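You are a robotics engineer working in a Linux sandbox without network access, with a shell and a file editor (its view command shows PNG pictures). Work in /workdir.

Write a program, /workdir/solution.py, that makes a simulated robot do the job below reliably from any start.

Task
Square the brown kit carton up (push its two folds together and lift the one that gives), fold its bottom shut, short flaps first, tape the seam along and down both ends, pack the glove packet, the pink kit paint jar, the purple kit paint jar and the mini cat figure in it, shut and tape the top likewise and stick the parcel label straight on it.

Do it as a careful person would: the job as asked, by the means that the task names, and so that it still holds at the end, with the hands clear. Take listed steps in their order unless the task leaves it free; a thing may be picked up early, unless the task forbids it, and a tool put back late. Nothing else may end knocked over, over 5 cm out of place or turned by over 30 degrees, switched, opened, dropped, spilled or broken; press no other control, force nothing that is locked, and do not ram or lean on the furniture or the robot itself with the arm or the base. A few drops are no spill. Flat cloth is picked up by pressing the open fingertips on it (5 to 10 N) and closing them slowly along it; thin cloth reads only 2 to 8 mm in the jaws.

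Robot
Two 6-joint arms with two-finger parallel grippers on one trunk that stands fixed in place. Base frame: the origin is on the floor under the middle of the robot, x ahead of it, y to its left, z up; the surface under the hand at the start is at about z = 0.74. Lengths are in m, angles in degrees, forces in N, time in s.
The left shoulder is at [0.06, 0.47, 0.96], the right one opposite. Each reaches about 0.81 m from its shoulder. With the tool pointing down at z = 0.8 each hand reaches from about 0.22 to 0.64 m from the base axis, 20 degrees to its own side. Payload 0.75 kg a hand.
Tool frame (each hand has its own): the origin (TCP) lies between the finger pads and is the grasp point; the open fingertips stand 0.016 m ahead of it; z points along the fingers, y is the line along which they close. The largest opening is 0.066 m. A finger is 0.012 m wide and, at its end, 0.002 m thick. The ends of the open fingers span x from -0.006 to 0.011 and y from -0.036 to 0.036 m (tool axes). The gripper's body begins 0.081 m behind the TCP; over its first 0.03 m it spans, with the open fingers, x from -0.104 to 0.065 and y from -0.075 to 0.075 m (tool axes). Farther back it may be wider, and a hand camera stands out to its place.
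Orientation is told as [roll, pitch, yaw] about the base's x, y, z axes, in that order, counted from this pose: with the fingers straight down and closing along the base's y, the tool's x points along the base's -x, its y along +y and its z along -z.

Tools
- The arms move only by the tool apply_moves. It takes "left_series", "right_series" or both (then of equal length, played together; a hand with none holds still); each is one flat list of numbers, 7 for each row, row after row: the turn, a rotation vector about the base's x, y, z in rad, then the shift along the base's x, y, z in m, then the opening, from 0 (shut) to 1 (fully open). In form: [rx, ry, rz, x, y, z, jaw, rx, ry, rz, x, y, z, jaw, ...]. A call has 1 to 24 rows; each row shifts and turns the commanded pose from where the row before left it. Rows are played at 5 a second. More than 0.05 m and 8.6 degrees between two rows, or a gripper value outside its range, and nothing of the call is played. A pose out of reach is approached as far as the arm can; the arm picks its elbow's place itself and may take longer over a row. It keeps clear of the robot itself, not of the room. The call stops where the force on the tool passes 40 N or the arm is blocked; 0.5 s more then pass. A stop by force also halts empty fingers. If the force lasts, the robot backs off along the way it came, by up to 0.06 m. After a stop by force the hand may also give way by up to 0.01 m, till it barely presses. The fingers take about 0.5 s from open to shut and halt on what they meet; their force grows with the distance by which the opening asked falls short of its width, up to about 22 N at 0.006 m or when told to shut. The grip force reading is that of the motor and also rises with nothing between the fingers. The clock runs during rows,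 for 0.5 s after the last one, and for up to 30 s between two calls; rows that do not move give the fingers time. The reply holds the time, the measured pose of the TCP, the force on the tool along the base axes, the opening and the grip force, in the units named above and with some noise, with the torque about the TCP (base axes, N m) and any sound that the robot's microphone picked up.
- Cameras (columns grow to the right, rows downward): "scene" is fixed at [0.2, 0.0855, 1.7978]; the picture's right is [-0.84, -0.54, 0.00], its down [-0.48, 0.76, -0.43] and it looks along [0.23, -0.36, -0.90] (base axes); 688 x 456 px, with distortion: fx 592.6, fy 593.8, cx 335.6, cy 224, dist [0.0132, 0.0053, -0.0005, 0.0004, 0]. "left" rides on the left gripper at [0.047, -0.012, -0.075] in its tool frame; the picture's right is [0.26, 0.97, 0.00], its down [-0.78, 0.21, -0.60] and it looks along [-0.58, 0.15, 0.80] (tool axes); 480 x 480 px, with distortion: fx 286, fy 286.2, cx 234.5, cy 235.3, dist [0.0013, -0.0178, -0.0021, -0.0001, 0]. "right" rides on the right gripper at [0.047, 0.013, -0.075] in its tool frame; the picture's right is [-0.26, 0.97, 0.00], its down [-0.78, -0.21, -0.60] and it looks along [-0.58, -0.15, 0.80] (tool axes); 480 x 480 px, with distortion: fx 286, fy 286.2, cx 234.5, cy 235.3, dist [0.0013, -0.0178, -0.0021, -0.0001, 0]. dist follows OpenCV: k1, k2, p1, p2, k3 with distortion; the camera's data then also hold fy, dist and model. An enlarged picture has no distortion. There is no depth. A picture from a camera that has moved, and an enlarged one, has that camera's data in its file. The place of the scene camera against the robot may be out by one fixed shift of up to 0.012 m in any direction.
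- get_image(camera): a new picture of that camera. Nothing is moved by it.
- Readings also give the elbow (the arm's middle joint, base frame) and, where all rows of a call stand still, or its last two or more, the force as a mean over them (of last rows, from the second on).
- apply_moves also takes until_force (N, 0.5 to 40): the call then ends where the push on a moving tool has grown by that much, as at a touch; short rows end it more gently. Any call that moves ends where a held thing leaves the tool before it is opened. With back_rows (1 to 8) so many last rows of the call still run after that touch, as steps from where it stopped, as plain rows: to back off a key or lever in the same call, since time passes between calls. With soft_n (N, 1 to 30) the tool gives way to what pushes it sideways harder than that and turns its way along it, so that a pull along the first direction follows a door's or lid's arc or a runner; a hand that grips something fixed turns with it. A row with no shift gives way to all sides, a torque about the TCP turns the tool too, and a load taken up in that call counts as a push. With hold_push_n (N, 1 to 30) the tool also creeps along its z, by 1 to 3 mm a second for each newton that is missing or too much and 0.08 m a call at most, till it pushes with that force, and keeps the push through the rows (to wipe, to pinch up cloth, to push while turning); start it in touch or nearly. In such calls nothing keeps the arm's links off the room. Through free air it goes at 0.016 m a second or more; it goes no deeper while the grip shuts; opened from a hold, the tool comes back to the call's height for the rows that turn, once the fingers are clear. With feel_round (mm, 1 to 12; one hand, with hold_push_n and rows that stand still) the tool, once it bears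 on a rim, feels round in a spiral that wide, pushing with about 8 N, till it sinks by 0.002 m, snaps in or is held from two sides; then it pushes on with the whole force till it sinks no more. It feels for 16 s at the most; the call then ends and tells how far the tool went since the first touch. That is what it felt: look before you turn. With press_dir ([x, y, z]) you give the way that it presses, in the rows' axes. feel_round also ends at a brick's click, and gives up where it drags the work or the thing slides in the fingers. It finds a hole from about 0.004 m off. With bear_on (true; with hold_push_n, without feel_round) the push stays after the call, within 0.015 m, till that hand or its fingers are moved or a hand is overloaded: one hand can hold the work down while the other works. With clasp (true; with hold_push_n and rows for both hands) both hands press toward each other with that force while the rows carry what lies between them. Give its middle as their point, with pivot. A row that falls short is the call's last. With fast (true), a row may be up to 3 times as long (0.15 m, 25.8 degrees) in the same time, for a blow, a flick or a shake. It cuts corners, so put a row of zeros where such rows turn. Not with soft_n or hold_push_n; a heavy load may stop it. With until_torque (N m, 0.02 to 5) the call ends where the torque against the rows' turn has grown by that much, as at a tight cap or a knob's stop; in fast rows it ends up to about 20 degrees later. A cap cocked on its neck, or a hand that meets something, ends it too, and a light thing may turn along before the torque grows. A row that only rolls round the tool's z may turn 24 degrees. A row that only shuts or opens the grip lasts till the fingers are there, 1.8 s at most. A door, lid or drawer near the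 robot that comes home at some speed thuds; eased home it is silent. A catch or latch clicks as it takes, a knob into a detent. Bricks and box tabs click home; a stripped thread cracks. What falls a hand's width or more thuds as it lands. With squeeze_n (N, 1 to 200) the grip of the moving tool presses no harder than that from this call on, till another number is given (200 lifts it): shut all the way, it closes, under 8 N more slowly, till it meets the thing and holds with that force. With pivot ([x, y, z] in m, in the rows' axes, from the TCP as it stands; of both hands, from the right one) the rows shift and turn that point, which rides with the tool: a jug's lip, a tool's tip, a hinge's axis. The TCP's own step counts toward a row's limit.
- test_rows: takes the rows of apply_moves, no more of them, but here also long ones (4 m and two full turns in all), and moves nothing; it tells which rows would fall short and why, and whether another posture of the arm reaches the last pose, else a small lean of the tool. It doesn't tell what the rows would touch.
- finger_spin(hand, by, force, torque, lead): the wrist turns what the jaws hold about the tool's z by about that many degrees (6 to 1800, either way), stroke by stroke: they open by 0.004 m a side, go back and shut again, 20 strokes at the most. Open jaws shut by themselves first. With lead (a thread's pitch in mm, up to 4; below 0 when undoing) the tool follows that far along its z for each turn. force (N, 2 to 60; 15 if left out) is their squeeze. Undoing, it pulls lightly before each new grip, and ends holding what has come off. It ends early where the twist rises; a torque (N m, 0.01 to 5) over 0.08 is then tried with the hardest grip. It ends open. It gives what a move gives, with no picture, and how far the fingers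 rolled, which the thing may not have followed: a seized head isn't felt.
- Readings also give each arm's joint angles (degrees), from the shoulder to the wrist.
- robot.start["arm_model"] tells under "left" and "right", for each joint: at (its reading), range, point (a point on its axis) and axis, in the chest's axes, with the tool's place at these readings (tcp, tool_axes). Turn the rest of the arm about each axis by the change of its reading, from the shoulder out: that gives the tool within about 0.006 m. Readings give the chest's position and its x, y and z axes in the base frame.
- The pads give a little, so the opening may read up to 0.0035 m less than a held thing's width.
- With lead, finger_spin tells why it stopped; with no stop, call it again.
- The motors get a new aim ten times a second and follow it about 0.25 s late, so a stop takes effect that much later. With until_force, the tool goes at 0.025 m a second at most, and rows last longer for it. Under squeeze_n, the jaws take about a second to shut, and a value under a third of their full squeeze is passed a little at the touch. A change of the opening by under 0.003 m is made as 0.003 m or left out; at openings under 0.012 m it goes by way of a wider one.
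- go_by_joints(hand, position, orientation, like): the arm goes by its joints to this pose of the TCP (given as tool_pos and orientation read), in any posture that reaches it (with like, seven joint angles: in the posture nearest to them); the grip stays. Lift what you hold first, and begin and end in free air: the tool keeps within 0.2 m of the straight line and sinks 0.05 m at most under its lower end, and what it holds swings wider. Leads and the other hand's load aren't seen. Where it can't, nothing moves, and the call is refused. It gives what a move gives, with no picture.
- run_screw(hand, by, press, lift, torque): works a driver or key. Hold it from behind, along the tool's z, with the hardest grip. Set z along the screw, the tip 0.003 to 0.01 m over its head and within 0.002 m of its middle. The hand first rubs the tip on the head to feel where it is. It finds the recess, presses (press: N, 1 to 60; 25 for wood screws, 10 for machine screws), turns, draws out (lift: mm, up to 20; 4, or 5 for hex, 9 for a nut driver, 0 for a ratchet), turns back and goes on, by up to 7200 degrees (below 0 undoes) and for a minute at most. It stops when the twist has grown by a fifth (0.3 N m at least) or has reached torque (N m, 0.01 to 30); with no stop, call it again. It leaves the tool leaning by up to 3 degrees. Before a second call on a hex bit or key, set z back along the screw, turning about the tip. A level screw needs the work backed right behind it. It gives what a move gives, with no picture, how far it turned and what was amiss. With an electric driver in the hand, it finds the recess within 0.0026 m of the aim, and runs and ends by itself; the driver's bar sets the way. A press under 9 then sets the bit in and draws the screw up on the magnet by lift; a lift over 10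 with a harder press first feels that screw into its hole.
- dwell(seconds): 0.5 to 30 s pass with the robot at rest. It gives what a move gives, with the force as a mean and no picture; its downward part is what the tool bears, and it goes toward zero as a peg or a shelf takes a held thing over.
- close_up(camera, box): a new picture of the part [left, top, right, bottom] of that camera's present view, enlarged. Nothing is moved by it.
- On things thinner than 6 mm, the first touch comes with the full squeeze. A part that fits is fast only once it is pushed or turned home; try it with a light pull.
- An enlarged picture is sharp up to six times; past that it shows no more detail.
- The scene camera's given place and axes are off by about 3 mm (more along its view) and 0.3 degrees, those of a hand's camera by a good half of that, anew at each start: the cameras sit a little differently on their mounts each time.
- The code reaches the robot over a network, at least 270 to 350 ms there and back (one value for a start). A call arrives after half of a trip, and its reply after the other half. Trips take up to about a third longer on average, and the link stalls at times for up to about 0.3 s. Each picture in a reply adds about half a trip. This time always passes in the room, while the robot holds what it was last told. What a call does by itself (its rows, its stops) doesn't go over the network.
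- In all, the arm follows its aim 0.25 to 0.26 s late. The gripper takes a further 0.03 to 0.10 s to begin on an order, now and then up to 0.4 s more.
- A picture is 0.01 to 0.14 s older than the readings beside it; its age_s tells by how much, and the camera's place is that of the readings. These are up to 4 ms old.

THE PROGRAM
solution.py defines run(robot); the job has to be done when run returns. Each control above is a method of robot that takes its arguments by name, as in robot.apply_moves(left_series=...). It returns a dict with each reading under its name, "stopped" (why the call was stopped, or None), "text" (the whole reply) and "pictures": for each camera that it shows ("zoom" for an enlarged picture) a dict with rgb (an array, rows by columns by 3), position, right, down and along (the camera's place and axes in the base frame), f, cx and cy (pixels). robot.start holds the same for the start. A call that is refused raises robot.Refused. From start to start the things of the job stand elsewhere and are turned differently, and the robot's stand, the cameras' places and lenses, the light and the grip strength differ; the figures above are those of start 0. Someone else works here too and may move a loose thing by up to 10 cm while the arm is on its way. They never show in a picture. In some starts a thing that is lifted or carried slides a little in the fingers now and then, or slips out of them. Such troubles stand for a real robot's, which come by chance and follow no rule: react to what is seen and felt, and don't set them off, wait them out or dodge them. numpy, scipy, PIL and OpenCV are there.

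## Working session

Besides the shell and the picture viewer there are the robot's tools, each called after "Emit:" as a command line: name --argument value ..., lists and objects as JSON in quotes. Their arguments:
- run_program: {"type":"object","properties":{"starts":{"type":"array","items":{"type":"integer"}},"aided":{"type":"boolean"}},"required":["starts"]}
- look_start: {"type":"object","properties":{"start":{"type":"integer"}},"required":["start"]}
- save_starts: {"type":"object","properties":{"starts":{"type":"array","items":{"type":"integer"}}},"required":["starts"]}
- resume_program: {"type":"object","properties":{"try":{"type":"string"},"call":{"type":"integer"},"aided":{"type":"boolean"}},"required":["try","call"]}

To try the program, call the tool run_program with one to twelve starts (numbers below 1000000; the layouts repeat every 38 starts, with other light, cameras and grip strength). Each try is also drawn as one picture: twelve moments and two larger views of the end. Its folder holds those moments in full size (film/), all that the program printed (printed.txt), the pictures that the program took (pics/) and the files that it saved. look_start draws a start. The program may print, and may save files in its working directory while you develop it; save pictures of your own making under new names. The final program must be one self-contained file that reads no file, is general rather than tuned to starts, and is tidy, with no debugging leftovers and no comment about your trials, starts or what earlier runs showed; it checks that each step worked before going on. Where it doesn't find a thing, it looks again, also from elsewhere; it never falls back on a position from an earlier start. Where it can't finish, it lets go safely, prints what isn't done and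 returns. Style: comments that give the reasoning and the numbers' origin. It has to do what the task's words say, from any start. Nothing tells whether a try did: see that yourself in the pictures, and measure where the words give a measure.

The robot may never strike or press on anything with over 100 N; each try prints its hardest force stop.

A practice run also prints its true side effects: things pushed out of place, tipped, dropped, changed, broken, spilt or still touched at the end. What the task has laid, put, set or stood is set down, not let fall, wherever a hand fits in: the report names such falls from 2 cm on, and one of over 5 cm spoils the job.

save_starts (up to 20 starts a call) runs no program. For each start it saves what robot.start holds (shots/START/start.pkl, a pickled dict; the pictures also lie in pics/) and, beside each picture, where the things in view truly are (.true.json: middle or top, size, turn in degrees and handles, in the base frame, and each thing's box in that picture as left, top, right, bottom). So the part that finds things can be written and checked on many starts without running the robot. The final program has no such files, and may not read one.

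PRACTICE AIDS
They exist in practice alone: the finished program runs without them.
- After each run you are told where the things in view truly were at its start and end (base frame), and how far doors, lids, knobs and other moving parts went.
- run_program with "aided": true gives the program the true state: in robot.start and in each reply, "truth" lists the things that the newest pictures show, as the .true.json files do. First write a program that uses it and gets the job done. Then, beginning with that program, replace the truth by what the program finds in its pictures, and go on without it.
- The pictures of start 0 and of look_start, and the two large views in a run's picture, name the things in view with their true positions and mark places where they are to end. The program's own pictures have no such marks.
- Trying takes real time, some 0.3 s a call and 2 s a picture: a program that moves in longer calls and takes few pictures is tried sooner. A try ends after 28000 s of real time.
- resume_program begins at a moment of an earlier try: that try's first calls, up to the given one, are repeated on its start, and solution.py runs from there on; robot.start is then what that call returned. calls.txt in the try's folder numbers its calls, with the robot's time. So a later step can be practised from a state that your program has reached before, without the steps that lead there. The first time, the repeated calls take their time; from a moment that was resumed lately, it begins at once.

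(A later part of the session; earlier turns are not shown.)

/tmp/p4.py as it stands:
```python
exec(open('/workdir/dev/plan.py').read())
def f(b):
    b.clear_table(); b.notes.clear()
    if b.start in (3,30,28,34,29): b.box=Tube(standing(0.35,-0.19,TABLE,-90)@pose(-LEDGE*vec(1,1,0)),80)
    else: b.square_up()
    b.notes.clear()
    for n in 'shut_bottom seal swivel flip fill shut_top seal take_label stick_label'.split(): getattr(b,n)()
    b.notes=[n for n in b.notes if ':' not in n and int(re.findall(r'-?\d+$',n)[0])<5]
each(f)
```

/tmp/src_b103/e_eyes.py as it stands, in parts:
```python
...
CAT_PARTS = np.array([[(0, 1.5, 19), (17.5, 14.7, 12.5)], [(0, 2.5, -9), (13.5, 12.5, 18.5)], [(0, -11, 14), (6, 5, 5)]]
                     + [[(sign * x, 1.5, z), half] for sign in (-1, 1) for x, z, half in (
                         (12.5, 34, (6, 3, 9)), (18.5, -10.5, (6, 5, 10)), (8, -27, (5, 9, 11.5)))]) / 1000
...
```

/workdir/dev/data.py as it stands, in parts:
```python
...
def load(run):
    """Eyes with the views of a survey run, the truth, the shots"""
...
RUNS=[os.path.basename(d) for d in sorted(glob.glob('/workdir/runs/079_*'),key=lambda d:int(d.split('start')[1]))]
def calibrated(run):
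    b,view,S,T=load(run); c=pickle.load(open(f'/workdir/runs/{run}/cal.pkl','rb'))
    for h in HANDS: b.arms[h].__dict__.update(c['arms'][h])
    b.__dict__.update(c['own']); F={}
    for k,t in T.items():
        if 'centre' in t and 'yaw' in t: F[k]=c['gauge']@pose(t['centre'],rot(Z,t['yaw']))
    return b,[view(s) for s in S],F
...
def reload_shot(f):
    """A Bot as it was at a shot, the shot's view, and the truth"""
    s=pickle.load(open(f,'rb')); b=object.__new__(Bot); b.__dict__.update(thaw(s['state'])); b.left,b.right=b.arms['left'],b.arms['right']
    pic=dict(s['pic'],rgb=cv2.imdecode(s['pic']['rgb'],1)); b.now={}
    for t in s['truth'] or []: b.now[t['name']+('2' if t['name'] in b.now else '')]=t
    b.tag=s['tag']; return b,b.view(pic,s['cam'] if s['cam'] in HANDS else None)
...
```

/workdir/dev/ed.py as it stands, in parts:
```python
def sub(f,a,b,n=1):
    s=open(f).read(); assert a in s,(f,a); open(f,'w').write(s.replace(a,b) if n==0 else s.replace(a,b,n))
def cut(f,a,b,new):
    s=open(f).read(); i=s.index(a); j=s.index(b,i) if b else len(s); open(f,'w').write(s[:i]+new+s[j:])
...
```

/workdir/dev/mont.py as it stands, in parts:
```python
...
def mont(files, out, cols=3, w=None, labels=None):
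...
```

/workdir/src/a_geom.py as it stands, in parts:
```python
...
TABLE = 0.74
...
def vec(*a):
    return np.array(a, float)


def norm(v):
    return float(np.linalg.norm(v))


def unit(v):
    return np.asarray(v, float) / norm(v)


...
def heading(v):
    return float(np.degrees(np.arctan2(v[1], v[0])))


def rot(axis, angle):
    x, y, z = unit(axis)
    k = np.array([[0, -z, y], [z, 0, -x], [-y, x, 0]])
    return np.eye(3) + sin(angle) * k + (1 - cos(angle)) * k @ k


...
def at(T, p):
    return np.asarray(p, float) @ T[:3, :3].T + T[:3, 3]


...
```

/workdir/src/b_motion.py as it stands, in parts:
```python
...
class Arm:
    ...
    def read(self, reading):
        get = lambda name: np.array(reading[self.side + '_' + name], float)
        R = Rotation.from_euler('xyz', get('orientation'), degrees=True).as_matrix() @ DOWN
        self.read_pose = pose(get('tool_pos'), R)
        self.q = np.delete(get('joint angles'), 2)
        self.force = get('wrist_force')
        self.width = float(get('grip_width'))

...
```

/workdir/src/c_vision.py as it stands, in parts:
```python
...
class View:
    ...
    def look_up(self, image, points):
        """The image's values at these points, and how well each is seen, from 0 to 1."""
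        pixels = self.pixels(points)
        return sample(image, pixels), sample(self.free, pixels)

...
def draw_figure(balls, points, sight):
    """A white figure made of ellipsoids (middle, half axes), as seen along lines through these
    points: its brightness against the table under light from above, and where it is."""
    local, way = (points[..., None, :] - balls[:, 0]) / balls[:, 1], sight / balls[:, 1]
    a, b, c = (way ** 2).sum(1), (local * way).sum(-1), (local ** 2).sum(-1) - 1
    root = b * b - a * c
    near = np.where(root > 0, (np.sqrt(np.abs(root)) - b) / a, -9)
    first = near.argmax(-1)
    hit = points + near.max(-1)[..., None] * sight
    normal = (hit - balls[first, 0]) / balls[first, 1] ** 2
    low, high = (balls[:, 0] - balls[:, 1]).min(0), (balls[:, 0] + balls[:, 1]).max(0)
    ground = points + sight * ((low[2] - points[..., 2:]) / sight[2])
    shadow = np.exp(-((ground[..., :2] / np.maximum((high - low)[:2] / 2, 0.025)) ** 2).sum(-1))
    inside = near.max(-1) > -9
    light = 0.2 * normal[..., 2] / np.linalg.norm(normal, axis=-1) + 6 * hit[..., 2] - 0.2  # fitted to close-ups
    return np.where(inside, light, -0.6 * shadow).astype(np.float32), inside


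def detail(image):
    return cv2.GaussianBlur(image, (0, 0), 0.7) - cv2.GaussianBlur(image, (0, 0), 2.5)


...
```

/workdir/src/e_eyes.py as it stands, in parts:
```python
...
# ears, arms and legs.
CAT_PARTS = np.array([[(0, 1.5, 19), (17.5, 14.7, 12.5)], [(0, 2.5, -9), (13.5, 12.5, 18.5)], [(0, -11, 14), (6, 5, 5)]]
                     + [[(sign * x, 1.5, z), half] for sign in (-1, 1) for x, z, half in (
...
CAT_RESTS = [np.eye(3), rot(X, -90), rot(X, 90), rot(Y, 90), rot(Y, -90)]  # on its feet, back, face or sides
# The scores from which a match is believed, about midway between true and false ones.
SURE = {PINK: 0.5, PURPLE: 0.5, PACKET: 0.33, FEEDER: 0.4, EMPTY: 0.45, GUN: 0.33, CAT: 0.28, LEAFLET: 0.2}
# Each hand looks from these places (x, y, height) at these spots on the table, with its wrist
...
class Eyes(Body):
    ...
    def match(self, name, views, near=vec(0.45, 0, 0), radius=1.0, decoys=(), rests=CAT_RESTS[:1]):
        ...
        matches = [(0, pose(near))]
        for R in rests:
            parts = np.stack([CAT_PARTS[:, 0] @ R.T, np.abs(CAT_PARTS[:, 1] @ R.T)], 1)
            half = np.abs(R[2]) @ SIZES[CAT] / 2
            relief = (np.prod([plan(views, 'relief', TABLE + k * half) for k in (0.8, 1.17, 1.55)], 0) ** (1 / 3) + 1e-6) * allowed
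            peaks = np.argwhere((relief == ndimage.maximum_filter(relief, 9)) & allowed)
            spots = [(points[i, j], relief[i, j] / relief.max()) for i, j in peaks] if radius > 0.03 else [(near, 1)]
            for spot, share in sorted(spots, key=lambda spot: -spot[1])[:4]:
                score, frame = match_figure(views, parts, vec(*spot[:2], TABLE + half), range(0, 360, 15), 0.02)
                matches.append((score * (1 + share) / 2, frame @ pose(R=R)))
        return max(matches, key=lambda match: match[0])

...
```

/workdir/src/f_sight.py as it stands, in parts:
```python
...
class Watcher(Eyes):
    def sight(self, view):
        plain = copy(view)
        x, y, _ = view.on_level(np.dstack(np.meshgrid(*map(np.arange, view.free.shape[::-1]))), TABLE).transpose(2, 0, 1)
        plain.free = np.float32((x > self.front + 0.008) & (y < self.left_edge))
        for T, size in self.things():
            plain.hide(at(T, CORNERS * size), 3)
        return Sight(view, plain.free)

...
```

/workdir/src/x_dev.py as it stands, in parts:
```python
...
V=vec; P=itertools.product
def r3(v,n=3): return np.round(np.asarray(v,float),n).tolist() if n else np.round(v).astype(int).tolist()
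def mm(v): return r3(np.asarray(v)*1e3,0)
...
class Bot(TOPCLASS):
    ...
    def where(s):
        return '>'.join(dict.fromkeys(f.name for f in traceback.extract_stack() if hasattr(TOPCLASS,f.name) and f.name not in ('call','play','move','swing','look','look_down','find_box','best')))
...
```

```bash
cd /workdir; cat src/b_motion.py; cat dev/plan.py dev/p4.py; cat /tmp/a.py; cat dev/lib.py
```

```text
# ---------------------------------------------------------------- moving
# A soft joint rests short of its command by its friction and sags under the arm's weight.
# Both are added to the command beforehand. The figures, in degrees, are fits of commanded
# against read joint angles; the sag's are per metre of lever of the elbow, wrist and TCP.

FRICTION = vec(0.2, 1.03, 0.48, 0.32, 0.26, 0.27)
SAG = np.array([[0, 0, 0], [1.66, 0.88, 1.53], [0, 1.55, -0.48], [0, 0, 3.25], [0, 0, 0.9], [0, 0, 0]])
OPENING = 0.066
HOME = {'left': tool((0.28, 0.27, 1.03), -Z, rot(Z, -30) @ Y), 'right': tool((0.28, -0.42, 1.03), -Z, Y)}


class Arm:
    def __init__(self, side, reading):
        self.side = side
        self.zero = np.zeros(6)  # true minus read joint angles
        self.base = np.eye(4)  # takes the shoulder from its nominal place to its true one
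        self.bias = np.zeros(6)  # tracking error that friction and sag don't explain
        self.way = np.zeros(6)  # the way each joint last moved, -1 to 1
        self.jaw = 1.0
        self.load = np.zeros((0, 3))  # points on what the hand holds, in the tool's frame
        self.lost = False  # whether the robot's own aim is known only roughly
        self.read(reading)
        self.restart()

    def read(self, reading):
        get = lambda name: np.array(reading[self.side + '_' + name], float)
        R = Rotation.from_euler('xyz', get('orientation'), degrees=True).as_matrix() @ DOWN
        self.read_pose = pose(get('tool_pos'), R)
        self.q = np.delete(get('joint angles'), 2)
        self.force = get('wrist_force')
        self.width = float(get('grip_width'))

    def restart(self):
        """Takes the robot's own aim to lie where the tool is."""
        self.sent, self.aim = self.read_pose, self.q

    def true_pose(self, q):
        return self.base @ fk(self.side, q + self.zero)

    @property
    def tcp(self):
        return self.true_pose(self.q)

    @property
    def goal(self):
        return self.true_pose(self.aim)

    @property
    def lag(self):
        """How far the tool is held off its goal."""
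        return self.tcp[:3, 3] - self.goal[:3, 3]

    @property
    def stiffness(self):
        """In N/m, for a push from below; the shoulder gives most, at about 150 N m/rad."""
        return 150 / norm((self.goal[:3, 3] - SHOULDER[self.side])[:2]) ** 2

    def joints_for(self, T, give=1e-6):
        q = ik(self.side, inv(self.base) @ T, give)
        return None if q is None else q - self.zero

    def sag(self, q):
        T, elbow, wrist, axes = links(self.side, q)
        pivots = np.array([SHOULDER[self.side]] * 2 + [elbow] + [wrist] * 3)
        levers = [-np.cross(axes, p - pivots)[:, 2] for p in (elbow, wrist, T[:3, 3])]
        return (SAG * np.transpose(levers)).sum(1)

    def command(self, q):
        """The pose to ask for so that the joints go on from their last aim to q."""
        self.way = np.clip(self.way + (q - self.aim) / 0.15, -1, 1)
        self.aim = q
        return fk(self.side, q + FRICTION * self.way - self.sag(q) - self.bias)


class Body:
    regaining = False

    def __init__(self, robot):
        self.robot = robot
        self.heard = []
        self.arms = {side: Arm(side, robot.start) for side in HANDS}
        self.left, self.right = self.arms['left'], self.arms['right']

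    def call(self, name, **arguments):
        reply = getattr(self.robot, name)(**arguments)
        self.heard += re.findall('rip|snap|thud', ' '.join(re.findall('heard:.*', reply['text'])))
        if 'left_tool_pos' in reply:
            for arm in self.arms.values():
                arm.read(reply)
        return reply

    def play(self, tracks, jaws=None, rest=0, **options):
        """Plays lists of joint angles, one row each, and tells whether they ran to their end."""
        for side, jaw in (jaws or {}).items():
            self.arms[side].jaw = float(np.clip(jaw / OPENING, 0, 1))
        arms = [self.arms[side] for side in HANDS if side in tracks or side in (jaws or {})]
        count = max([len(track) for track in tracks.values()] + [1])
        rows = []
        for i in range(count):
            poses = [arm.command(tracks[arm.side][i]) if arm.side in tracks else arm.sent for arm in arms]
            steps = [np.r_[turn_between(arm.sent, T), T[:3, 3] - arm.sent[:3, 3]] for arm, T in zip(arms, poses)]
            parts = int(max(max(norm(s[:3]) / 0.148, norm(s[3:]) / 0.049) for s in steps)) + 1
            rows += [[s / parts for s in steps]] * parts
            for arm, T in zip(arms, poses):
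                arm.sent = T
        rows += [[np.zeros(6)] * len(arms)] * rest
        for first in range(0, len(rows), 24):
            series = {arm.side + '_series': [float(a) for row in rows[first:first + 24] for a in (*row[k], arm.jaw)]
                      for k, arm in enumerate(arms)}
            reply = self.call('apply_moves', **series, **options)
            if reply['stopped'] or 'out of reach' in reply['text']:
                self.regain(arms, reply['stopped'] or '')
                return False
        return True

    def regain(self, moved, why):
        """A call that ends early puts the aims of both arms where the tools are, and a free tool
        then sags below that. The arm that was at rest gets its old aim back."""
        aims = {arm.side: [arm.aim] for arm in self.arms.values() if arm not in moved}
        for arm in self.arms.values():
            arm.restart()
            arm.lost = True
            if arm.side + ' hand' not in why or 'held thing' in why:
                arm.sent = arm.command(arm.q)
        if aims and not self.regaining:
            self.regaining = True
            self.play(aims)
            self.regaining = False

    def move(self, paths, speed=0.15, turn=35, **options):
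        """Moves the tools in step along straight lines through the poses of their paths."""
        paths = {side: [path] if isinstance(path, np.ndarray) else path for side, path in paths.items()}
        last = {side: self.arms[side].goal for side in paths}
        tracks = {side: [self.arms[side].aim] for side in paths}
        for poses in zip(*paths.values()):
            ends = dict(zip(paths, poses))
            seconds = max(max(norm(T[:3, 3] - last[side][:3, 3]) / speed,
                              np.degrees(norm(turn_between(last[side], T))) / turn) for side, T in ends.items())
            count = max(1, int(np.ceil(5 * seconds - 0.01)))
            for side, T in ends.items():
                for i in range(count):
                    q = self.arms[side].joints_for(between(last[side], T, (i + 1) / count), 0.01)
                    if q is None or np.abs(q - tracks[side][-1]).max() > 60:
                        raise Trouble(f'the {side} hand cannot reach {np.round(T[:3, 3], 2)}')
                    tracks[side].append(q)
            last = ends
        return self.play({side: track[1:] for side, track in tracks.items()}, **options)

    def swing(self, side, stations, **options):
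        """Moves by straight lines in joint space."""
        track = [self.arms[side].aim]
        self.arms[side].bias = np.zeros(6)  # it holds for one posture only
        for q in stations:
            way = [fk(side, p) for p in np.linspace(track[-1], q, 9)]
            length = max(norm(B[:3, 3] - A[:3, 3]) / 0.042 for A, B in zip(way, way[1:]))
            turn = max(norm(turn_between(A, B)) / 0.135 for A, B in zip(way, way[1:]))
            count = int(max(8 * length, 8 * turn, np.abs(q - track[-1]).max() / 10)) + 1
            track += list(np.linspace(track[-1], q, count + 1)[1:])
        return self.play({side: track[1:]}, **options)

    def room(self, side, boxes, width=None, beside=None):
        arm = self.arms[side]
        return Room(arm, self.arms[OTHER[side]], boxes, arm.width if width is None else width, beside)

    def travel(self, side, T, boxes, width=None):
        """Takes a hand through free air to T, round these boxes, and sets its opening on the way."""
        arm = self.arms[side]
        goal = arm.joints_for(T, 0.005)
        if goal is None:
            raise Trouble(f'the {side} hand cannot reach {np.round(T[:3, 3], 2)}')
        if width is not None and width < arm.width - 0.01:
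            self.grip(side, width)
            if not width and arm.width > 0.0015 and self.grip(side, 0, rest=4) and arm.width > 0.0015:
                raise Trouble(f'the {side} hand has shut on something')
        stations = self.room(side, boxes, width).route(arm.aim, goal)
        return self.swing(side, stations, jaws=None if width is None else {side: width})

    def rate(self, side, paths, boxes, width=0.0, beside=None, enough=0.03):
        """The room and reach left by the best of these paths, each a list of poses, and its index.
        The arm must also be able to aim 35 mm below the last pose, as it does to press."""
        arm, room = self.arms[side], self.room(side, boxes, width, beside)
        ranked = []
        for index, path in enumerate(paths):
            track = [arm.joints_for(T) for T in path + [shifted(path[-1], -0.035 * Z)]]
            if all(q is not None for q in track) and np.abs(np.diff(track, axis=0)).max() < 90:
                del track[-1]
                reach = min(slack(side, q + arm.zero) for q in track)
                # Among paths with equal room, those that are easily reached come first.
                bonus = 0.1 * min(reach, 0.06) - 2e-5 * np.abs(track[0] - arm.aim).sum()
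                ranked.append((min(reach, enough), bonus, index, track))
        best, choice = -1, (-1, None)
        for score, bonus, index, track in sorted(ranked, key=lambda r: -r[0] - r[1]):
            for q in track[::-1]:
                if score + bonus > best:
                    score = min(score, room.clearance(q))
            if score + bonus > best:
                best, choice = score + bonus, (score, index)
        return choice

    def best(self, side, make, options, boxes, width=0.0, beside=None, steps=()):
        """The option for which make gives the path with the most room. Where that is under 15 mm,
        the option's numbers are then varied by these steps for as long as it helps."""
        room, way = -1, None
        for _ in range(8):
            options = list(options)
            more, index = self.rate(side, [make(*option) for option in options], boxes, width, beside)
            if more < room + 0.0003:
                break
            room, way = more, options[index]
            options = [np.add(way, change) for change in product(*[{-step, 0, step} for step in steps]) if steps and room < 0.015]
        if room < 0:
            raise Trouble(f'the {side} hand has no room')
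        return way

    def prefer(self, side, make, groups, *setting):
        """The best option from the first of these groups that leaves 8 mm, or else the most room."""
        groups = [list(group) for group in groups]
        group = max(groups, key=lambda group: self.rate(side, [make(*option) for option in group], *setting, enough=0.008)[0])
        return self.best(side, make, group, *setting)

    def jump(self, side, q):
        """Goes by the robot's own planner, if that agrees; it also makes the aim known exactly."""
        arm = self.arms[side]
        before = arm.aim
        T = arm.command(q)
        angles = Rotation.from_matrix(T[:3, :3] @ DOWN).as_euler('xyz', degrees=True)
        try:
            self.call('go_by_joints', hand=side, position=T[:3, 3].tolist(), orientation=angles.tolist(),
                      like=np.insert(q, 2, 0).tolist())
        except self.robot.Refused:
            arm.aim = before
            return False
        arm.sent, arm.lost = T, False
        return True

    def settle(self, *sides, within=0.002, tries=3):
        """Takes out what is left of the tracking error. The tools have to be free of contact."""
        for _ in range(tries):
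            arms = [self.arms[side] for side in sides]
            arms = [arm for arm in arms if norm(arm.lag) > within or norm(turn_between(arm.tcp, arm.goal)) > 0.02]
            if not arms:
                return
            for arm in arms:
                error = arm.q - arm.aim
                off = np.abs(error) > 0.12
                arm.bias = np.clip(arm.bias + off * error * np.where(error * arm.way < 0, 1, 0.7), -4, 4)
                arm.way = np.where(off, -np.sign(error), arm.way)
            self.play({arm.side: [arm.aim] for arm in arms})

    def trace(self, paths, most=None, speed=0.05, give_up=np.inf):
        """Follows paths under a light load: each step adds what the tool fell short by in the
        one before, up to about 10 N, so that the force stays small where something is in the way."""
        extra = {side: np.zeros(3) for side in paths}
        for poses in zip(*paths.values()):
            free = self.move({side: shifted(T, extra[side]) for side, T in zip(paths, poses)}, speed=speed)
            if not free or max(norm(self.arms[side].lag) for side in paths) > give_up:
                return False
            for side, T in zip(paths, poses):
                extra[side] = extra[side] + 0.8 * (T[:3, 3] - self.arms[side].tcp[:3, 3])
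                extra[side] *= min(1, (most or np.clip(10 / self.arms[side].stiffness, 0.012, 0.025)) / max(norm(extra[side]), 1e-9))
        return True

    def grip(self, side, width, **options):
        return self.play({}, jaws={side: width}, **options)

    def shift(self, side, by, **options):
        return self.move({side: shifted(self.arms[side].goal, by)}, **options)

    def back_off(self, *sides, by=0.04):
        """Goes up and back, which needs less reach than straight up."""
        goals = {side: self.arms[side].goal for side in sides}
        self.move({side: shifted(T, by * unit(Z - T[:3, 2])) for side, T in goals.items()}, speed=0.1)

    def lower(self, sides, force=3.5, most=0.045):
        """Goes down in small steps until each hand bears with about that force. Gives the least
        height that was reached; after a stop the robot may have backed off from there."""
        arms = [self.arms[side] for side in sides]
        wanted = {arm: arm.lag[2] + max(force / arm.stiffness, 0.002) for arm in arms}
        floor, least = {arm: arm.goal[2, 3] - most for arm in arms}, arms[0].tcp[2, 3]
        while arms:
            steps = {arm: np.clip(wanted[arm] - arm.lag[2] + 0.0005, 0.002, 0.012) for arm in arms}
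            free = self.move({arm.side: shifted(arm.goal, -steps[arm] * Z) for arm in arms}, speed=0.04)
            least = min(least, arms[0].tcp[2, 3])
            arms = [arm for arm in arms if free and arm.lag[2] < wanted[arm] and arm.goal[2, 3] > floor[arm]]
        return least


"""kinematic stand-in: Dry(start) has the true layout and perfect arms"""
exec(open('/workdir/dev/lib.py').read())
import sys,traceback,copy
DB=pickle.load(open('/workdir/dev/db.pkl','rb')); FRICTION[:]=0; SAG[:]=0
class Fake:
    class Refused(Exception): pass
    def __init__(s,start):
        s.start=pickle.load(open(f'/workdir/shots/{start}/start.pkl','rb')); s.rd=dict(s.start); s.n=s.rows=0; s.cmd={}; s.hold=0.002
        for h in HANDS: s.put(h,HOME[h]); s.start.update({k:v for k,v in s.rd.items() if k!='pictures'})
    def put(s,h,T):
        q=ik(h,T); s.cmd[h]=T
        if q is not None: s.rd[h+'_joint angles']=list(np.insert(q,2,0))
        s.rd[h+'_tool_pos']=list(T[:3,3]); s.rd[h+'_orientation']=Rotation.from_matrix(T[:3,:3]@DOWN.T).as_euler('xyz',degrees=True)
    def reply(s): s.n+=1; return dict(s.rd,text='',stopped=None,pictures={})
    def apply_moves(s,left_series=None,right_series=None,**k):
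        s.rows+=len(left_series or right_series)//7
        for h,r in (('left',left_series),('right',right_series)):
            if r:
                T=s.cmd[h]
                for row in np.reshape(r,(-1,7)): T=pose(T[:3,3]+row[3:6],Rotation.from_rotvec(row[:3]).as_matrix()@T[:3,:3])
                s.put(h,T); s.rd[h+'_grip_width']=max(row[6]*0.066,s.hold if 'squeeze_n' in k or s.rd[h+'_grip_width']==s.hold else 0)
        return s.reply()
    def __getattr__(s,n): return lambda **k:s.reply()
class Dry(TOPCLASS):
    def __init__(s,start):
        F=Fake(start); st=pickle.load(open(f'/workdir/shots/{start}/start.pkl','rb')); R=copy.copy(F.start)
        s.mk=None; F.start=st; TOPCLASS.__init__(s,F)
        for h in HANDS: s.arms[h].read(F.rd); s.arms[h].restart()
        d=DB[start]; s.places=dict(d['places']); s.box=Tube(d['flat']); s.front,s.left_edge=d['edges'] or (0.25,0.42)
        s.places.setdefault(LEAFLET,standing(0.68,-0.25,TABLE,0)); s.places.setdefault(GUN,standing(0.52,-0.64,0.769,5)); s.notes=[]; s.start=start
    def ck(s,n): pass
    def lower(s,sides,*a,**k): return s.arms[list(sides)[0]].tcp[2,3]-0.006
    def pin_ledge(s,w,h): K=s.box.frame; TOPCLASS.pin_ledge(s,w,h); s.box.frame=K; return 0
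    def roll(s,face,along,slope,off):
        TOPCLASS.roll(s,face,along,slope,off); return ['rip'] if off<0 else []
    def check_label(s): pass
    def sight_gun(s): return 1
    def match(s,*a): return 0,None
    def look_down(s,*a): pass
    def seam_taped(s): return True
    def feel_table(s,*a): TOPCLASS.feel_table(s,*a); return 0
    def check_place(s,side,name): return np.eye(4)
    def report(s,t): raise
    def unbend(s,st,fl,*a):
        TOPCLASS.unbend(s,st,fl,*a)
    def check_pinch(s,side): pass
    def find_box(s,*a,**k): s.go_home(*HANDS); return True
    def find_again(s,name): raise Trouble('find again '+name)
    def rate(s,*a,**k): s.found=TOPCLASS.rate(s,*a,**k); return s.found
    def best(s,side,make,*a,**k):
        o=TOPCLASS.best(s,side,make,*a,**k); s.rate(side,[make(*o)],*a[1:4]); s.notes.append(f"{sys._getframe(1).f_code.co_name[:6]}.{side[0]}{s.found[0]*1e3:.0f}"); s.way=o; return o
    def pick(s,side,name,T):
        s.robot.hold=SIZES[name][1]; s.notes.append(f"{side[0]}:{name[:3]}{np.degrees(np.arccos(min(1,-T[2,2]))):.0f}"); return TOPCLASS.pick(s,side,name,T)
    def take_gun(s): s.robot.hold=0.022; TOPCLASS.take_gun(s)
    def return_gun(s): TOPCLASS.return_gun(s); s.robot.hold=0.002
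    def release(s,*a): s.robot.hold=0.002; return TOPCLASS.release(s,*a)
def each(f,starts=None):
    from multiprocessing import Pool
    global _f; _f=f
    with Pool(2) as p:
        for line in p.imap(_one,starts or [int(a) for a in sys.argv[1:]] or range(38)): print(line,flush=True)
def _one(start):
    b=Dry(start); t0=time.time()
    try: r=_f(b) or ''
    except Trouble as e: r=f'TROUBLE {e} in '+'>'.join(f.name for f in traceback.extract_tb(e.__traceback__)[2:])
    return f"{start} {' '.join(b.notes)} {r} [{b.robot.n} calls {b.robot.rows} rows {time.time()-t0:.0f}s]"
def why(b,side,path,boxes,width=0.0):
    arm=b.arms[side]; out=[]
    for T in path:
        q=arm.joints_for(T)
        if q is None: out.append('ik'); continue
        R=b.room(side,[],width); pts=at(T,R.points); g=[gap(pts,[x]) for x in boxes]; k=int(np.argmin(g))
        w=R.points[np.argmin([gap(p[None],[boxes[k]]) for p in pts])]
        out.append(f"s{slack(side,q)*1e3:.0f} a{R.clearance(q)*1e3:.0f} g{g[k]*1e3:.0f}#{k-len(boxes)}{mm(w)} q{r3(q,0)}")
    return '\n   '.join(out)
def from_ck(run,name):
    b=Dry(int(run.split('start')[1])%38); st=thaw(pickle.load(open(f'/workdir/runs/{run}/ck_{name}.pkl','rb')))
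    for k in ('box','places','front','left_edge','homes'): setattr(b,k,st[k])
    for h in HANDS:
        a=b.arms[h]; s=st['arms'][h]; a.zero,a.base=s.zero,s.base; b.robot.put(h,fk(h,s.aim)); b.robot.rd[h+'_grip_width']=s.width; a.read(b.robot.rd); a.restart(); a.jaw=s.jaw
    return b
exec(open('/workdir/dev/plan.py').read())
def f(b):
    b.make_room(); b.square_up(); b.notes.clear()
    for n in 'shut_bottom seal swivel flip fill shut_top seal put_back take_label stick_label'.split(): getattr(b,n)()
    b.notes=[n for n in b.notes if ':' not in n and int(re.findall(r'-?\d+$',n)[0])<5]
each(f)
exec(open('/workdir/dev/lib.py').read())
def group(run,nums):
    out=[reload_shot(f'runs/{run}/shot_{n:04d}.pkl') for n in nums]; return out[-1][0],[v for _,v in out],out
for run,nums,near in (('116_start36',(619,621,623,625,627),(0.5,0.38)),('116_start36',(681,683,685,687,689),(0.54,0.41)),('116_start25',(37,39,41,43,45),(0.43,0.25))):
    b,views,out=group(run,nums); print(run,[o[0].tag[-22:] for o in out][:2])
    for R in CAT_RESTS:
        t0=time.time(); s,F=b.match(CAT,views,vec(*near,0.77),0.14,rests=[R]); print(f'{s:.2f}',mm(F[:3,3]),round(heading(F[:3,2] if R[2,2]<0.5 else F[:3,0])),f'{time.time()-t0:.1f}s')
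for d in sorted(glob.glob('runs/11[36]_*')):
    for f in sorted(glob.glob(d+'/shot_*.pkl'))[-4:]:
        s=pickle.load(open(f,'rb'))
        if s['tag']=='take_label' or 'stick_label' in s['tag']:
            b,v=reload_shot(f); b.places[EMPTY]=b.places[FEEDER]; K=b.places[FEEDER]
            if s['tag']!='take_label' and likeness([v],LOOKS[EMPTY][2],K)[1]<0.8: continue
            sc,F=b.match(EMPTY,[v],K[:3,3],0.11); print(d[5:],s['tag'][:5],f'{sc:.2f} seen {likeness([v],LOOKS[EMPTY][2],K)[1]:.2f}',mm(at(inv(K),F[:3,3]))[:2],round(heading((inv(K)@F)[:3,0])),f'label {b.match(FEEDER,[v],K[:3,3],0.02)[0]:.2f}')
import glob as _g
for _f in sorted(_g.glob('/workdir/src/[a-x]_*.py')): exec(compile(open(_f).read(),_f,'exec'))
np.set_printoptions(precision=3,suppress=True,linewidth=170)
exec(open('/workdir/dev/data.py').read())
```

```bash
cd /workdir; cat dev/data.py | head -40; cat > /tmp/b.py <<'E'
exec(open('/workdir/dev/lib.py').read())
rows=[]
for run,nums in (('116_start36',(619,621,623,625,627)),('116_start36',(681,683,685,687,689))):
    ims=[];drs=[]
    for n in nums:
        b,v=reload_shot(f'runs/{run}/shot_{n:04d}.pkl')
        s=pickle.load(open(f'runs/{run}/shot_{n:04d}.pkl','rb'))
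        t=[x for x in (s['truth'] or []) if 'cat' in x['name']]
        if t: print(n,{k:t[0][k] for k in t[0] if k in('centre','yaw','tilt','size')}, mm(at(b.gauge,V(*t[0]['centre']))) if 'centre' in t[0] else '')
        step=0.00125; x,y=np.mgrid[-48:49,-48:49]*step; level=np.stack([x,y,0*x],-1)
        mid=vec(0.556,0.405,TABLE+0.0155)
        light,free=v.look_up(v.light,mid+level)
        R=CAT_RESTS[1]; parts=np.stack([CAT_PARTS[:, 0] @ R.T, np.abs(CAT_PARTS[:, 1] @ R.T)], 1)
        yaw=60; sight=unit(v.T[:3,3]-mid)
        d,ins=draw_figure(parts,level@rot(Z,yaw),sight@rot(Z,yaw))
        f=lambda a:cv2.resize(np.clip(128+a*200,0,255).astype(np.uint8),None,fx=2.5,fy=2.5)
        ims.append(f(light*free)); drs.append(f(d))
    rows+=[np.hstack(ims),np.hstack(drs)]
cv2.imwrite('v/a.png',np.vstack(rows))
E
python3 /tmp/b.py
```

```text
import glob,json,os,time
def shots(run): return [pickle.load(open(f,'rb')) for f in sorted(glob.glob(f'/workdir/runs/{run}/shot_*.pkl'))]
def mont(ims,cols,w,out='/workdir/v/a.png'):
    ims=[cv2.resize(np.clip(i,0,255).astype(np.uint8),(w,int(i.shape[0]*w/i.shape[1])),interpolation=cv2.INTER_AREA) for i in ims]
    ims=[np.dstack([i]*3) if i.ndim==2 else i for i in ims]
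    rows=[ims[k:k+cols] for k in range(0,len(ims),cols)]; o=[]
    for r in rows:
        R_=np.zeros((max(i.shape[0] for i in r),cols*w,3),np.uint8)
        for k,i in enumerate(r): R_[:i.shape[0],k*w:(k+1)*w]=i
        o.append(R_)
    cv2.imwrite(out,np.vstack(o)[...,::-1])
def load(run):
    """Eyes with the views of a survey run, the truth, the shots"""
    start=int(run.split('start')[1]); st=pickle.load(open(f'/workdir/shots/{start}/start.pkl','rb')) if start<38 else None
    class R: pass
    R.start=st; b=Eyes(R); S=shots(run); T={}
    for s in S:
        for t in s['truth'] or []: T[t['name']+(str(t['centre']) if 'jar' in t['name'] else '')]=t
    def view(s):
        for h in HANDS: b.arms[h].q=s['q'][h]; b.arms[h].width=s['w'][h]
        v=b.view(s['pic'],s['cam'] if s['cam'] in HANDS else None); v.tag=s['tag']; return v
    return b,view,S,T
RUNS=[os.path.basename(d) for d in sorted(glob.glob('/workdir/runs/079_*'),key=lambda d:int(d.split('start')[1]))]
def calibrated(run):
    b,view,S,T=load(run); c=pickle.load(open(f'/workdir/runs/{run}/cal.pkl','rb'))
    for h in HANDS: b.arms[h].__dict__.update(c['arms'][h])
    b.__dict__.update(c['own']); F={}
    for k,t in T.items():
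        if 'centre' in t and 'yaw' in t: F[k]=c['gauge']@pose(t['centre'],rot(Z,t['yaw']))
    return b,[view(s) for s in S],F
def rect(v,K,z,half,n=160,im=None):
    a=np.linspace(-half,half,n); x,y=np.meshgrid(a,-a); P_=at(K,np.stack([x,y,0*x+z],-1)); c,w=v.look_up(v.rgb if im is None else im,P_)
    return c*(0.4+0.6*(w[...,None] if c.ndim==3 else w)),w.mean()
def reload_shot(f):
    """A Bot as it was at a shot, the shot's view, and the truth"""
    s=pickle.load(open(f,'rb')); b=object.__new__(Bot); b.__dict__.update(thaw(s['state'])); b.left,b.right=b.arms['left'],b.arms['right']
    pic=dict(s['pic'],rgb=cv2.imdecode(s['pic']['rgb'],1)); b.now={}
    for t in s['truth'] or []: b.now[t['name']+('2' if t['name'] in b.now else '')]=t
    b.tag=s['tag']; return b,b.view(pic,s['cam'] if s['cam'] in HANDS else None)
def dots(v,P_,c=(0,255,0),im=None,r=1):
619 {'centre': [0.554, 0.407, 0.754], 'size': [0.048, 0.031, 0.077], 'yaw': 61.0, 'tilt': 87} [554, 405, 754]
621 {'centre': [0.554, 0.407, 0.754], 'size': [0.048, 0.031, 0.077], 'yaw': 61.0, 'tilt': 87} [554, 405, 754]
623 {'centre': [0.554, 0.407, 0.754], 'size': [0.048, 0.031, 0.077], 'yaw': 61.0, 'tilt': 87} [554, 405, 754]
625 {'centre': [0.554, 0.407, 0.754], 'size': [0.048, 0.031, 0.077], 'yaw': 61.0, 'tilt': 87} [554, 405, 754]
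627 {'centre': [0.554, 0.407, 0.754], 'size': [0.048, 0.031, 0.077], 'yaw': 61.0, 'tilt': 87} [554, 405, 754]
681 {'centre': [0.554, 0.407, 0.754], 'size': [0.048, 0.031, 0.077], 'yaw': 61.0, 'tilt': 87} [554, 405, 754]
683 {'centre': [0.554, 0.407, 0.754], 'size': [0.048, 0.031, 0.077], 'yaw': 61.0, 'tilt': 87} [554, 405, 754]
685 {'centre': [0.554, 0.407, 0.754], 'size': [0.048, 0.031, 0.077], 'yaw': 61.0, 'tilt': 87} [554, 405, 754]
687 {'centre': [0.554, 0.407, 0.754], 'size': [0.048, 0.031, 0.077], 'yaw': 61.0, 'tilt': 87} [554, 405, 754]
689 {'centre': [0.554, 0.407, 0.754], 'size': [0.048, 0.031, 0.077], 'yaw': 61.0, 'tilt': 87} [554, 405, 754]
```

View /workdir/v/a.png

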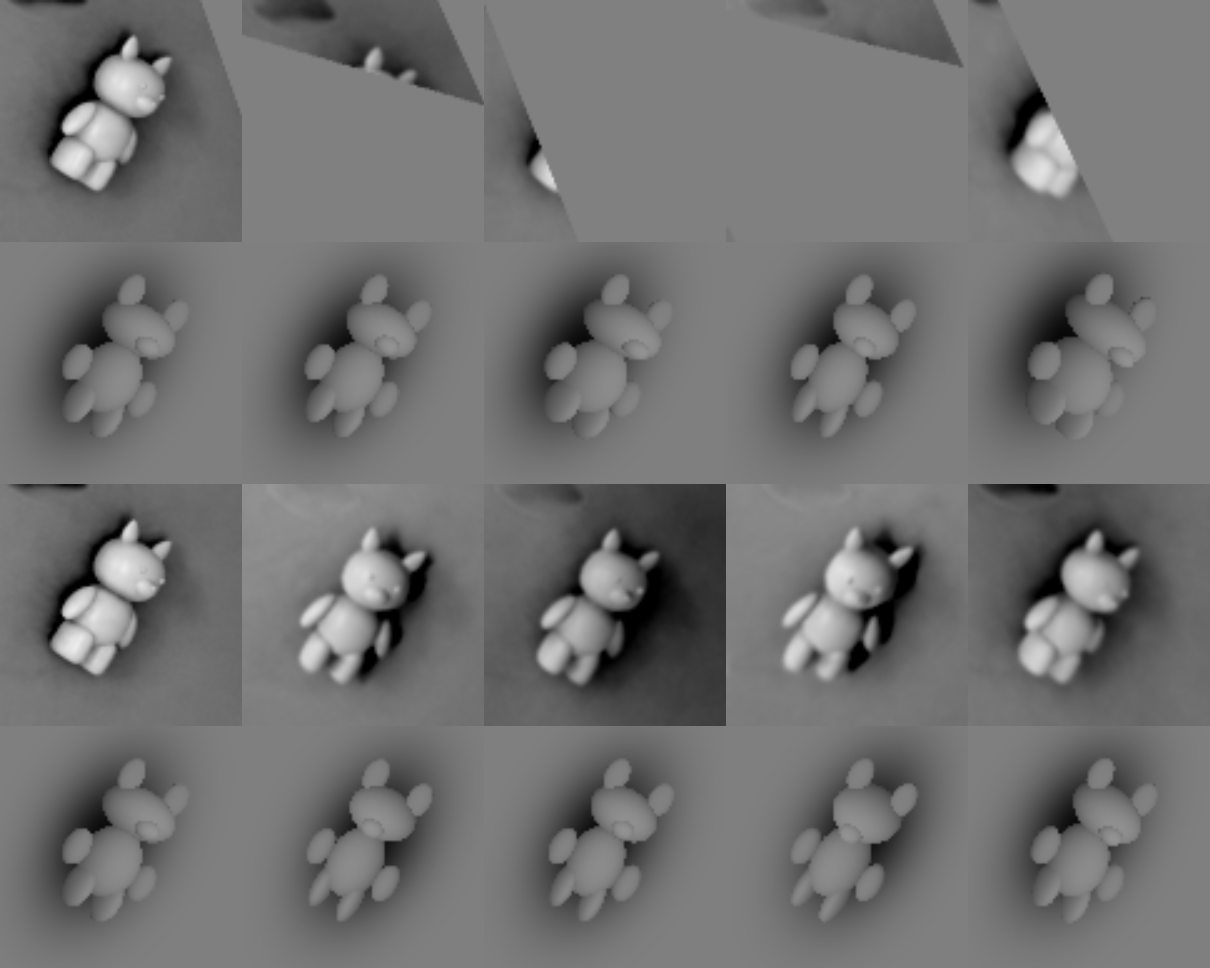

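```bash
cd /workdir; cat > /tmp/c.py <<'E'
exec(open('/workdir/dev/lib.py').read())
data=[]
def add(f,R,kind):
    b,v=reload_shot(f); t=b.now.get('mini cat figure')
    if not t or 'centre' not in t or (t['tilt']>5)!=(kind=='lying'): return
    mid=at(b.gauge,V(*t['centre'])); mid[2]=TABLE+(0.0155 if kind=='lying' else 0.0385)
    step=0.00125; x,y=np.mgrid[-46:47,-46:47]*step; level=np.stack([x,y,0*x],-1)
    light,free=v.look_up(v.light,mid+level); sight=v.T[:3,3]-mid
    if free[16:-16,16:-16].mean()<0.98 or unit(sight)[2]<0.6 or v.K[0,0]/norm(sight)<700 or mid[1]<-0.1 and 0: return
    data.append(dict(light=light,free=free,sight=unit(sight),yaw=t['yaw']+heading(b.gauge[:3,0]),R=R,kind=kind,f=f))
for n in (619,681,683,685,687,689): add(f'runs/116_start36/shot_{n:04d}.pkl',CAT_RESTS[1],'lying')
for d in sorted(glob.glob('runs/11[36]_*')):
    k=len(data)
    for f in sorted(glob.glob(d+'/shot_*.pkl'))[:22][::-1]:
        s=pickle.load(open(f,'rb'))
        if 'survey' in s['tag'] or 'make_room' not in s['tag'] or not s['state'].get('places'): continue
        if len(data)<k+1: add(f,np.eye(3),'up')
print(len(data)); pickle.dump(data,open('/tmp/cat.pkl','wb'))
f=lambda a:cv2.resize(np.clip(128+a*200,0,255).astype(np.uint8),None,fx=1.6,fy=1.6)
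mont([f(d['light']*d['free']) for d in data],8,150)
E
python3 /tmp/c.py
```

```text
17
```

View /workdir/v/a.png

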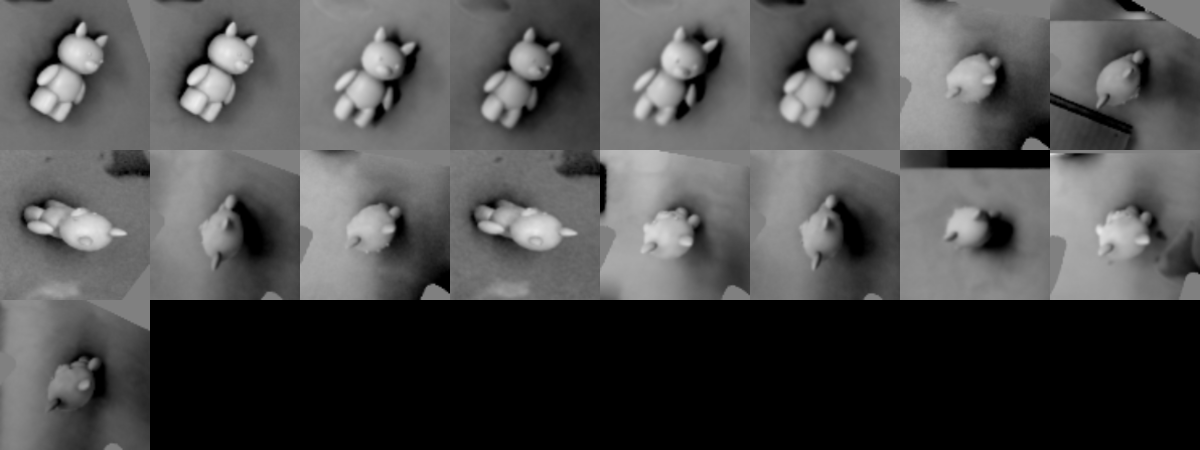

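```bash
cd /workdir; cat > /tmp/d.py <<'E'
exec(open('/workdir/dev/lib.py').read())
data=pickle.load(open('/tmp/cat.pkl','rb'))
step=0.00125
for run in RUNS[::3]:
    try: b,views,F=calibrated(run)
    except Exception as e: continue
    K=F.get('mini cat figure')
    if K is None: continue
    k=0
    for v in views:
        mid=K[:3,3].copy(); mid[2]=TABLE+0.0385
        x,y=np.mgrid[-46:47,-46:47]*step; level=np.stack([x,y,0*x],-1)
        light,free=v.look_up(v.light,mid+level); sight=v.T[:3,3]-mid
        if free[16:-16,16:-16].mean()<0.98 or unit(sight)[2]<0.6 or v.K[0,0]/norm(sight)<650 or k>=1: continue
        k+=1; data.append(dict(light=light,free=free,sight=unit(sight),yaw=heading(K[:3,0]),R=np.eye(3),kind='far'))
print([sum(d['kind']==k for d in data) for k in ('lying','up','far')])
pickle.dump(data,open('/tmp/cat2.pkl','wb'))
x,y=np.mgrid[-40:41,-40:41]*step; core=np.stack([x,y,0*x],-1)
for d in data: d['det']=detail(d['light'])
def parts(p):
    h=p[:3*5].reshape(3,5); s=p[15:33].reshape(3,6)
    return np.array([[(0,r[0],r[1]),r[2:]] for r in h]+[[(sg*r[0],r[1],r[2]),r[3:]] for sg in (-1,1) for r in s])/1000
def draw(balls,points,sight,p):
    local, way = (points[..., None, :] - balls[:, 0]) / balls[:, 1], sight / balls[:, 1]
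    a, b, c = (way ** 2).sum(1), (local * way).sum(-1), (local ** 2).sum(-1) - 1
    root = b * b - a * c
    near = np.where(root > 0, (np.sqrt(np.abs(root)) - b) / a, -9)
    first = near.argmax(-1)
    hit = points + near.max(-1)[..., None] * sight
    normal = (hit - balls[first, 0]) / balls[first, 1] ** 2
    low, high = (balls[:, 0] - balls[:, 1]).min(0), (balls[:, 0] + balls[:, 1]).max(0)
    ground = points + sight * ((low[2] - points[..., 2:]) / sight[2])
    shadow = np.exp(-((ground[..., :2] / np.maximum((high - low)[:2] / 2, 0.025)) ** 2).sum(-1))
    inside = near.max(-1) > -9
    light = p[33]/20 * normal[..., 2] / np.linalg.norm(normal, axis=-1) + p[34]/20 * hit[..., 2]/high[2] + p[35]/20
    return np.where(inside, light, -0.6 * shadow).astype(np.float32), inside
def ncc(d,p):
    B=parts(p); R=d['R']; B=np.stack([B[:,0]@R.T,np.abs(B[:,1]@R.T)],1); Q=rot(Z,d['yaw']); best=0
    for Q in ([Q] if d['kind']=='lying' else [Q]):
        dr,ins=draw(B,core@Q,d['sight']@Q,p); dr=detail(dr); mask=cv2.dilate(ins.astype(np.float32),np.ones((3,3)),iterations=4)
        add=lambda im,k:cv2.matchTemplate(im*d['free'],k*mask,cv2.TM_CCORR); fl=0.0003*mask.sum()
        best=max(best,(add(d['det'],dr)/np.sqrt((add(d['det']**2,1)+fl)*(add(1,dr**2)+fl))).max())
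    return best
p0=np.array([1.5,19,17.5,14.7,12.5, 2.5,-9,13.5,12.5,18.5, -11,14,6,5,5, 12.5,1.5,34,6,3,9, 18.5,1.5,-10.5,6,5,10, 8,1.5,-27,5,9,11.5, 4,4.6,-4.])
def sc(p): return [np.mean([ncc(d,p) for d in data if d['kind']==k]) for k in ('lying','up','far')]
print(r3(sc(p0),2),flush=True)
p=p0.copy(); best=sum(sc(p))
for st in (2,2,1,1,0.5):
    for i in range(len(p)):
        for s in (st,-st):
            ok=False
            while True:
                q=p.copy(); q[i]+=s
                if (parts(q)[:,1]<0.0019).any(): break
                t=sum(sc(q))
                if t>best+0.0005: p,best,ok=q,t,True
                else: break
            if ok: break
    print(r3(sc(p),2),p.tolist(),flush=True)
E
OMP_NUM_THREADS=1 timeout 560 python3 /tmp/d.py
```

```text
[6, 11, 4]
[0.37, 0.49, 0.46]
[0.49, 0.56, 0.41] [3.5, 17.0, 19.5, 14.7, 14.5, 2.5, -9.0, 13.5, 12.5, 16.5, -11.0, 14.0, 6.0, 5.0, 5.0, 12.5, 1.5, 34.0, 4.0, 3.0, 7.0, 16.5, 1.5, -10.5, 6.0, 5.0, 10.0, 8.0, 1.5, -27.0, 5.0, 9.0, 11.5, 4.0, 4.6, -2.0]
[0.55, 0.52, 0.43] [3.5, 17.0, 17.5, 14.7, 14.5, 2.5, -9.0, 13.5, 12.5, 14.5, -11.0, 14.0, 6.0, 5.0, 5.0, 10.5, 3.5, 34.0, 4.0, 3.0, 7.0, 16.5, 1.5, -10.5, 6.0, 5.0, 10.0, 8.0, 1.5, -27.0, 5.0, 9.0, 11.5, 4.0, 4.6, 0.0]
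[0.53, 0.53, 0.47] [3.5, 17.0, 17.5, 14.7, 14.5, 1.5, -9.0, 13.5, 12.5, 14.5, -10.0, 14.0, 6.0, 5.0, 4.0, 11.5, 2.5, 33.0, 5.0, 3.0, 7.0, 16.5, 1.5, -10.5, 6.0, 5.0, 10.0, 8.0, 1.5, -27.0, 5.0, 8.0, 11.5, 5.0, 3.5999999999999996, -1.0]
[0.53, 0.53, 0.47] [3.5, 17.0, 17.5, 14.7, 14.5, 1.5, -9.0, 13.5, 12.5, 14.5, -10.0, 14.0, 6.0, 5.0, 4.0, 11.5, 2.5, 34.0, 5.0, 3.0, 7.0, 16.5, 1.5, -10.5, 6.0, 5.0, 10.0, 8.0, 1.5, -27.0, 5.0, 8.0, 10.5, 5.0, 3.5999999999999996, -1.0]
[0.53, 0.55, 0.48] [3.5, 17.0, 18.0, 14.7, 14.5, 2.0, -9.0, 13.5, 12.5, 14.0, -10.0, 14.0, 6.0, 5.0, 4.0, 11.5, 2.5, 34.0, 5.0, 3.0, 7.0, 16.5, 2.0, -10.5, 6.0, 5.0, 10.0, 8.0, 1.5, -27.5, 5.0, 8.0, 10.5, 5.0, 3.5999999999999996, -1.5]
```

```bash
cd /workdir; cat > /tmp/e.py <<'E'
exec(open('dev/ed.py').read())
cut(E,"CAT_PARTS = np.array(","# The scores from which","""CAT_PARTS = np.array([[(0, 1.5, 17), (18, 14.7, 14.5)], [(0, 0.5, -9), (13.5, 12.5, 14)], [(0, -11.5, 14), (6, 5, 4)]]
                     + [[(sign * x, 0.5, z), half] for sign in (-1, 1) for x, z, half in (
                         (11.5, 34, (5, 3, 7)), (16.5, -10.5, (6, 5, 10)), (8, -27.5, (5, 8, 10.5)))]) / 1000
CAT_RESTS = [np.eye(3), rot(X, -90), rot(X, 90)]  # on its feet, its back or its face
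""")
sub(C,"    light = 0.2 * normal[..., 2] / np.linalg.norm(normal, axis=-1) + 6 * hit[..., 2] - 0.2  # fitted to close-ups",
      "    light = 0.25 * normal[..., 2] / np.linalg.norm(normal, axis=-1) + 0.18 * hit[..., 2] / high[2] - 0.075  # fitted to close-ups")
sub(E,"range(0, 360, 15), 0.02)","range(0, 360, 15), 0.02 if R[2, 2] > 0.9 else 0.032)")
sub(E,"EMPTY: 0.45","EMPTY: 0.33")
E
cat dev/ed.py; python3 /tmp/e.py; grep -n -A6 "^CAT_PARTS" src/e_eyes.py; sed -i '/^for d in sorted(glob/,$d' /tmp/a.py; sed -i 's/(0.5,0.38))/(0.52,0.38))/' /tmp/a.py; python3 /tmp/a.py
```

```text
def sub(f,a,b,n=1):
    s=open(f).read(); assert a in s,(f,a); open(f,'w').write(s.replace(a,b) if n==0 else s.replace(a,b,n))
def cut(f,a,b,new):
    s=open(f).read(); i=s.index(a); j=s.index(b,i) if b else len(s); open(f,'w').write(s[:i]+new+s[j:])
A,B,C,D,E,F,G,H,I,J,K,X_='src/a_geom.py src/b_motion.py src/c_vision.py src/d_carton.py src/e_eyes.py src/f_sight.py src/g_fold.py src/h_pack.py src/i_tape.py src/j_open.py src/k_job.py src/x_dev.py'.split()
34:CAT_PARTS = np.array([[(0, 1.5, 17), (18, 14.7, 14.5)], [(0, 0.5, -9), (13.5, 12.5, 14)], [(0, -11.5, 14), (6, 5, 4)]]
35-                     + [[(sign * x, 0.5, z), half] for sign in (-1, 1) for x, z, half in (
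36-                         (11.5, 34, (5, 3, 7)), (16.5, -10.5, (6, 5, 10)), (8, -27.5, (5, 8, 10.5)))]) / 1000
37-CAT_RESTS = [np.eye(3), rot(X, -90), rot(X, 90)]  # on its feet, its back or its face
38-# The scores from which a match is believed, about midway between true and false ones.
39-SURE = {PINK: 0.5, PURPLE: 0.5, PACKET: 0.33, FEEDER: 0.4, EMPTY: 0.33, GUN: 0.33, CAT: 0.28, LEAFLET: 0.2}
40-# Each hand looks from these places (x, y, height) at these spots on the table, with its wrist
116_start36 ['find_again>look_closer', 'look_closer>look_round']
0.19 [552, 368, 778] 165 2.0s
0.44 [554, 402, 756] 150 1.9s
0.42 [554, 402, 756] 150 1.9s
116_start36 ['find_again>look_closer', 'look_closer>look_round']
0.19 [540, 410, 778] 75 3.0s
0.38 [557, 402, 756] 150 3.0s
0.37 [556, 402, 756] 150 3.1s
116_start25 ['find_again>look_closer', 'look_closer>look_round']
0.34 [432, 247, 778] 165 2.3s
0.17 [450, 124, 756] 75 2.3s
0.17 [506, 300, 756] -45 2.3s
```

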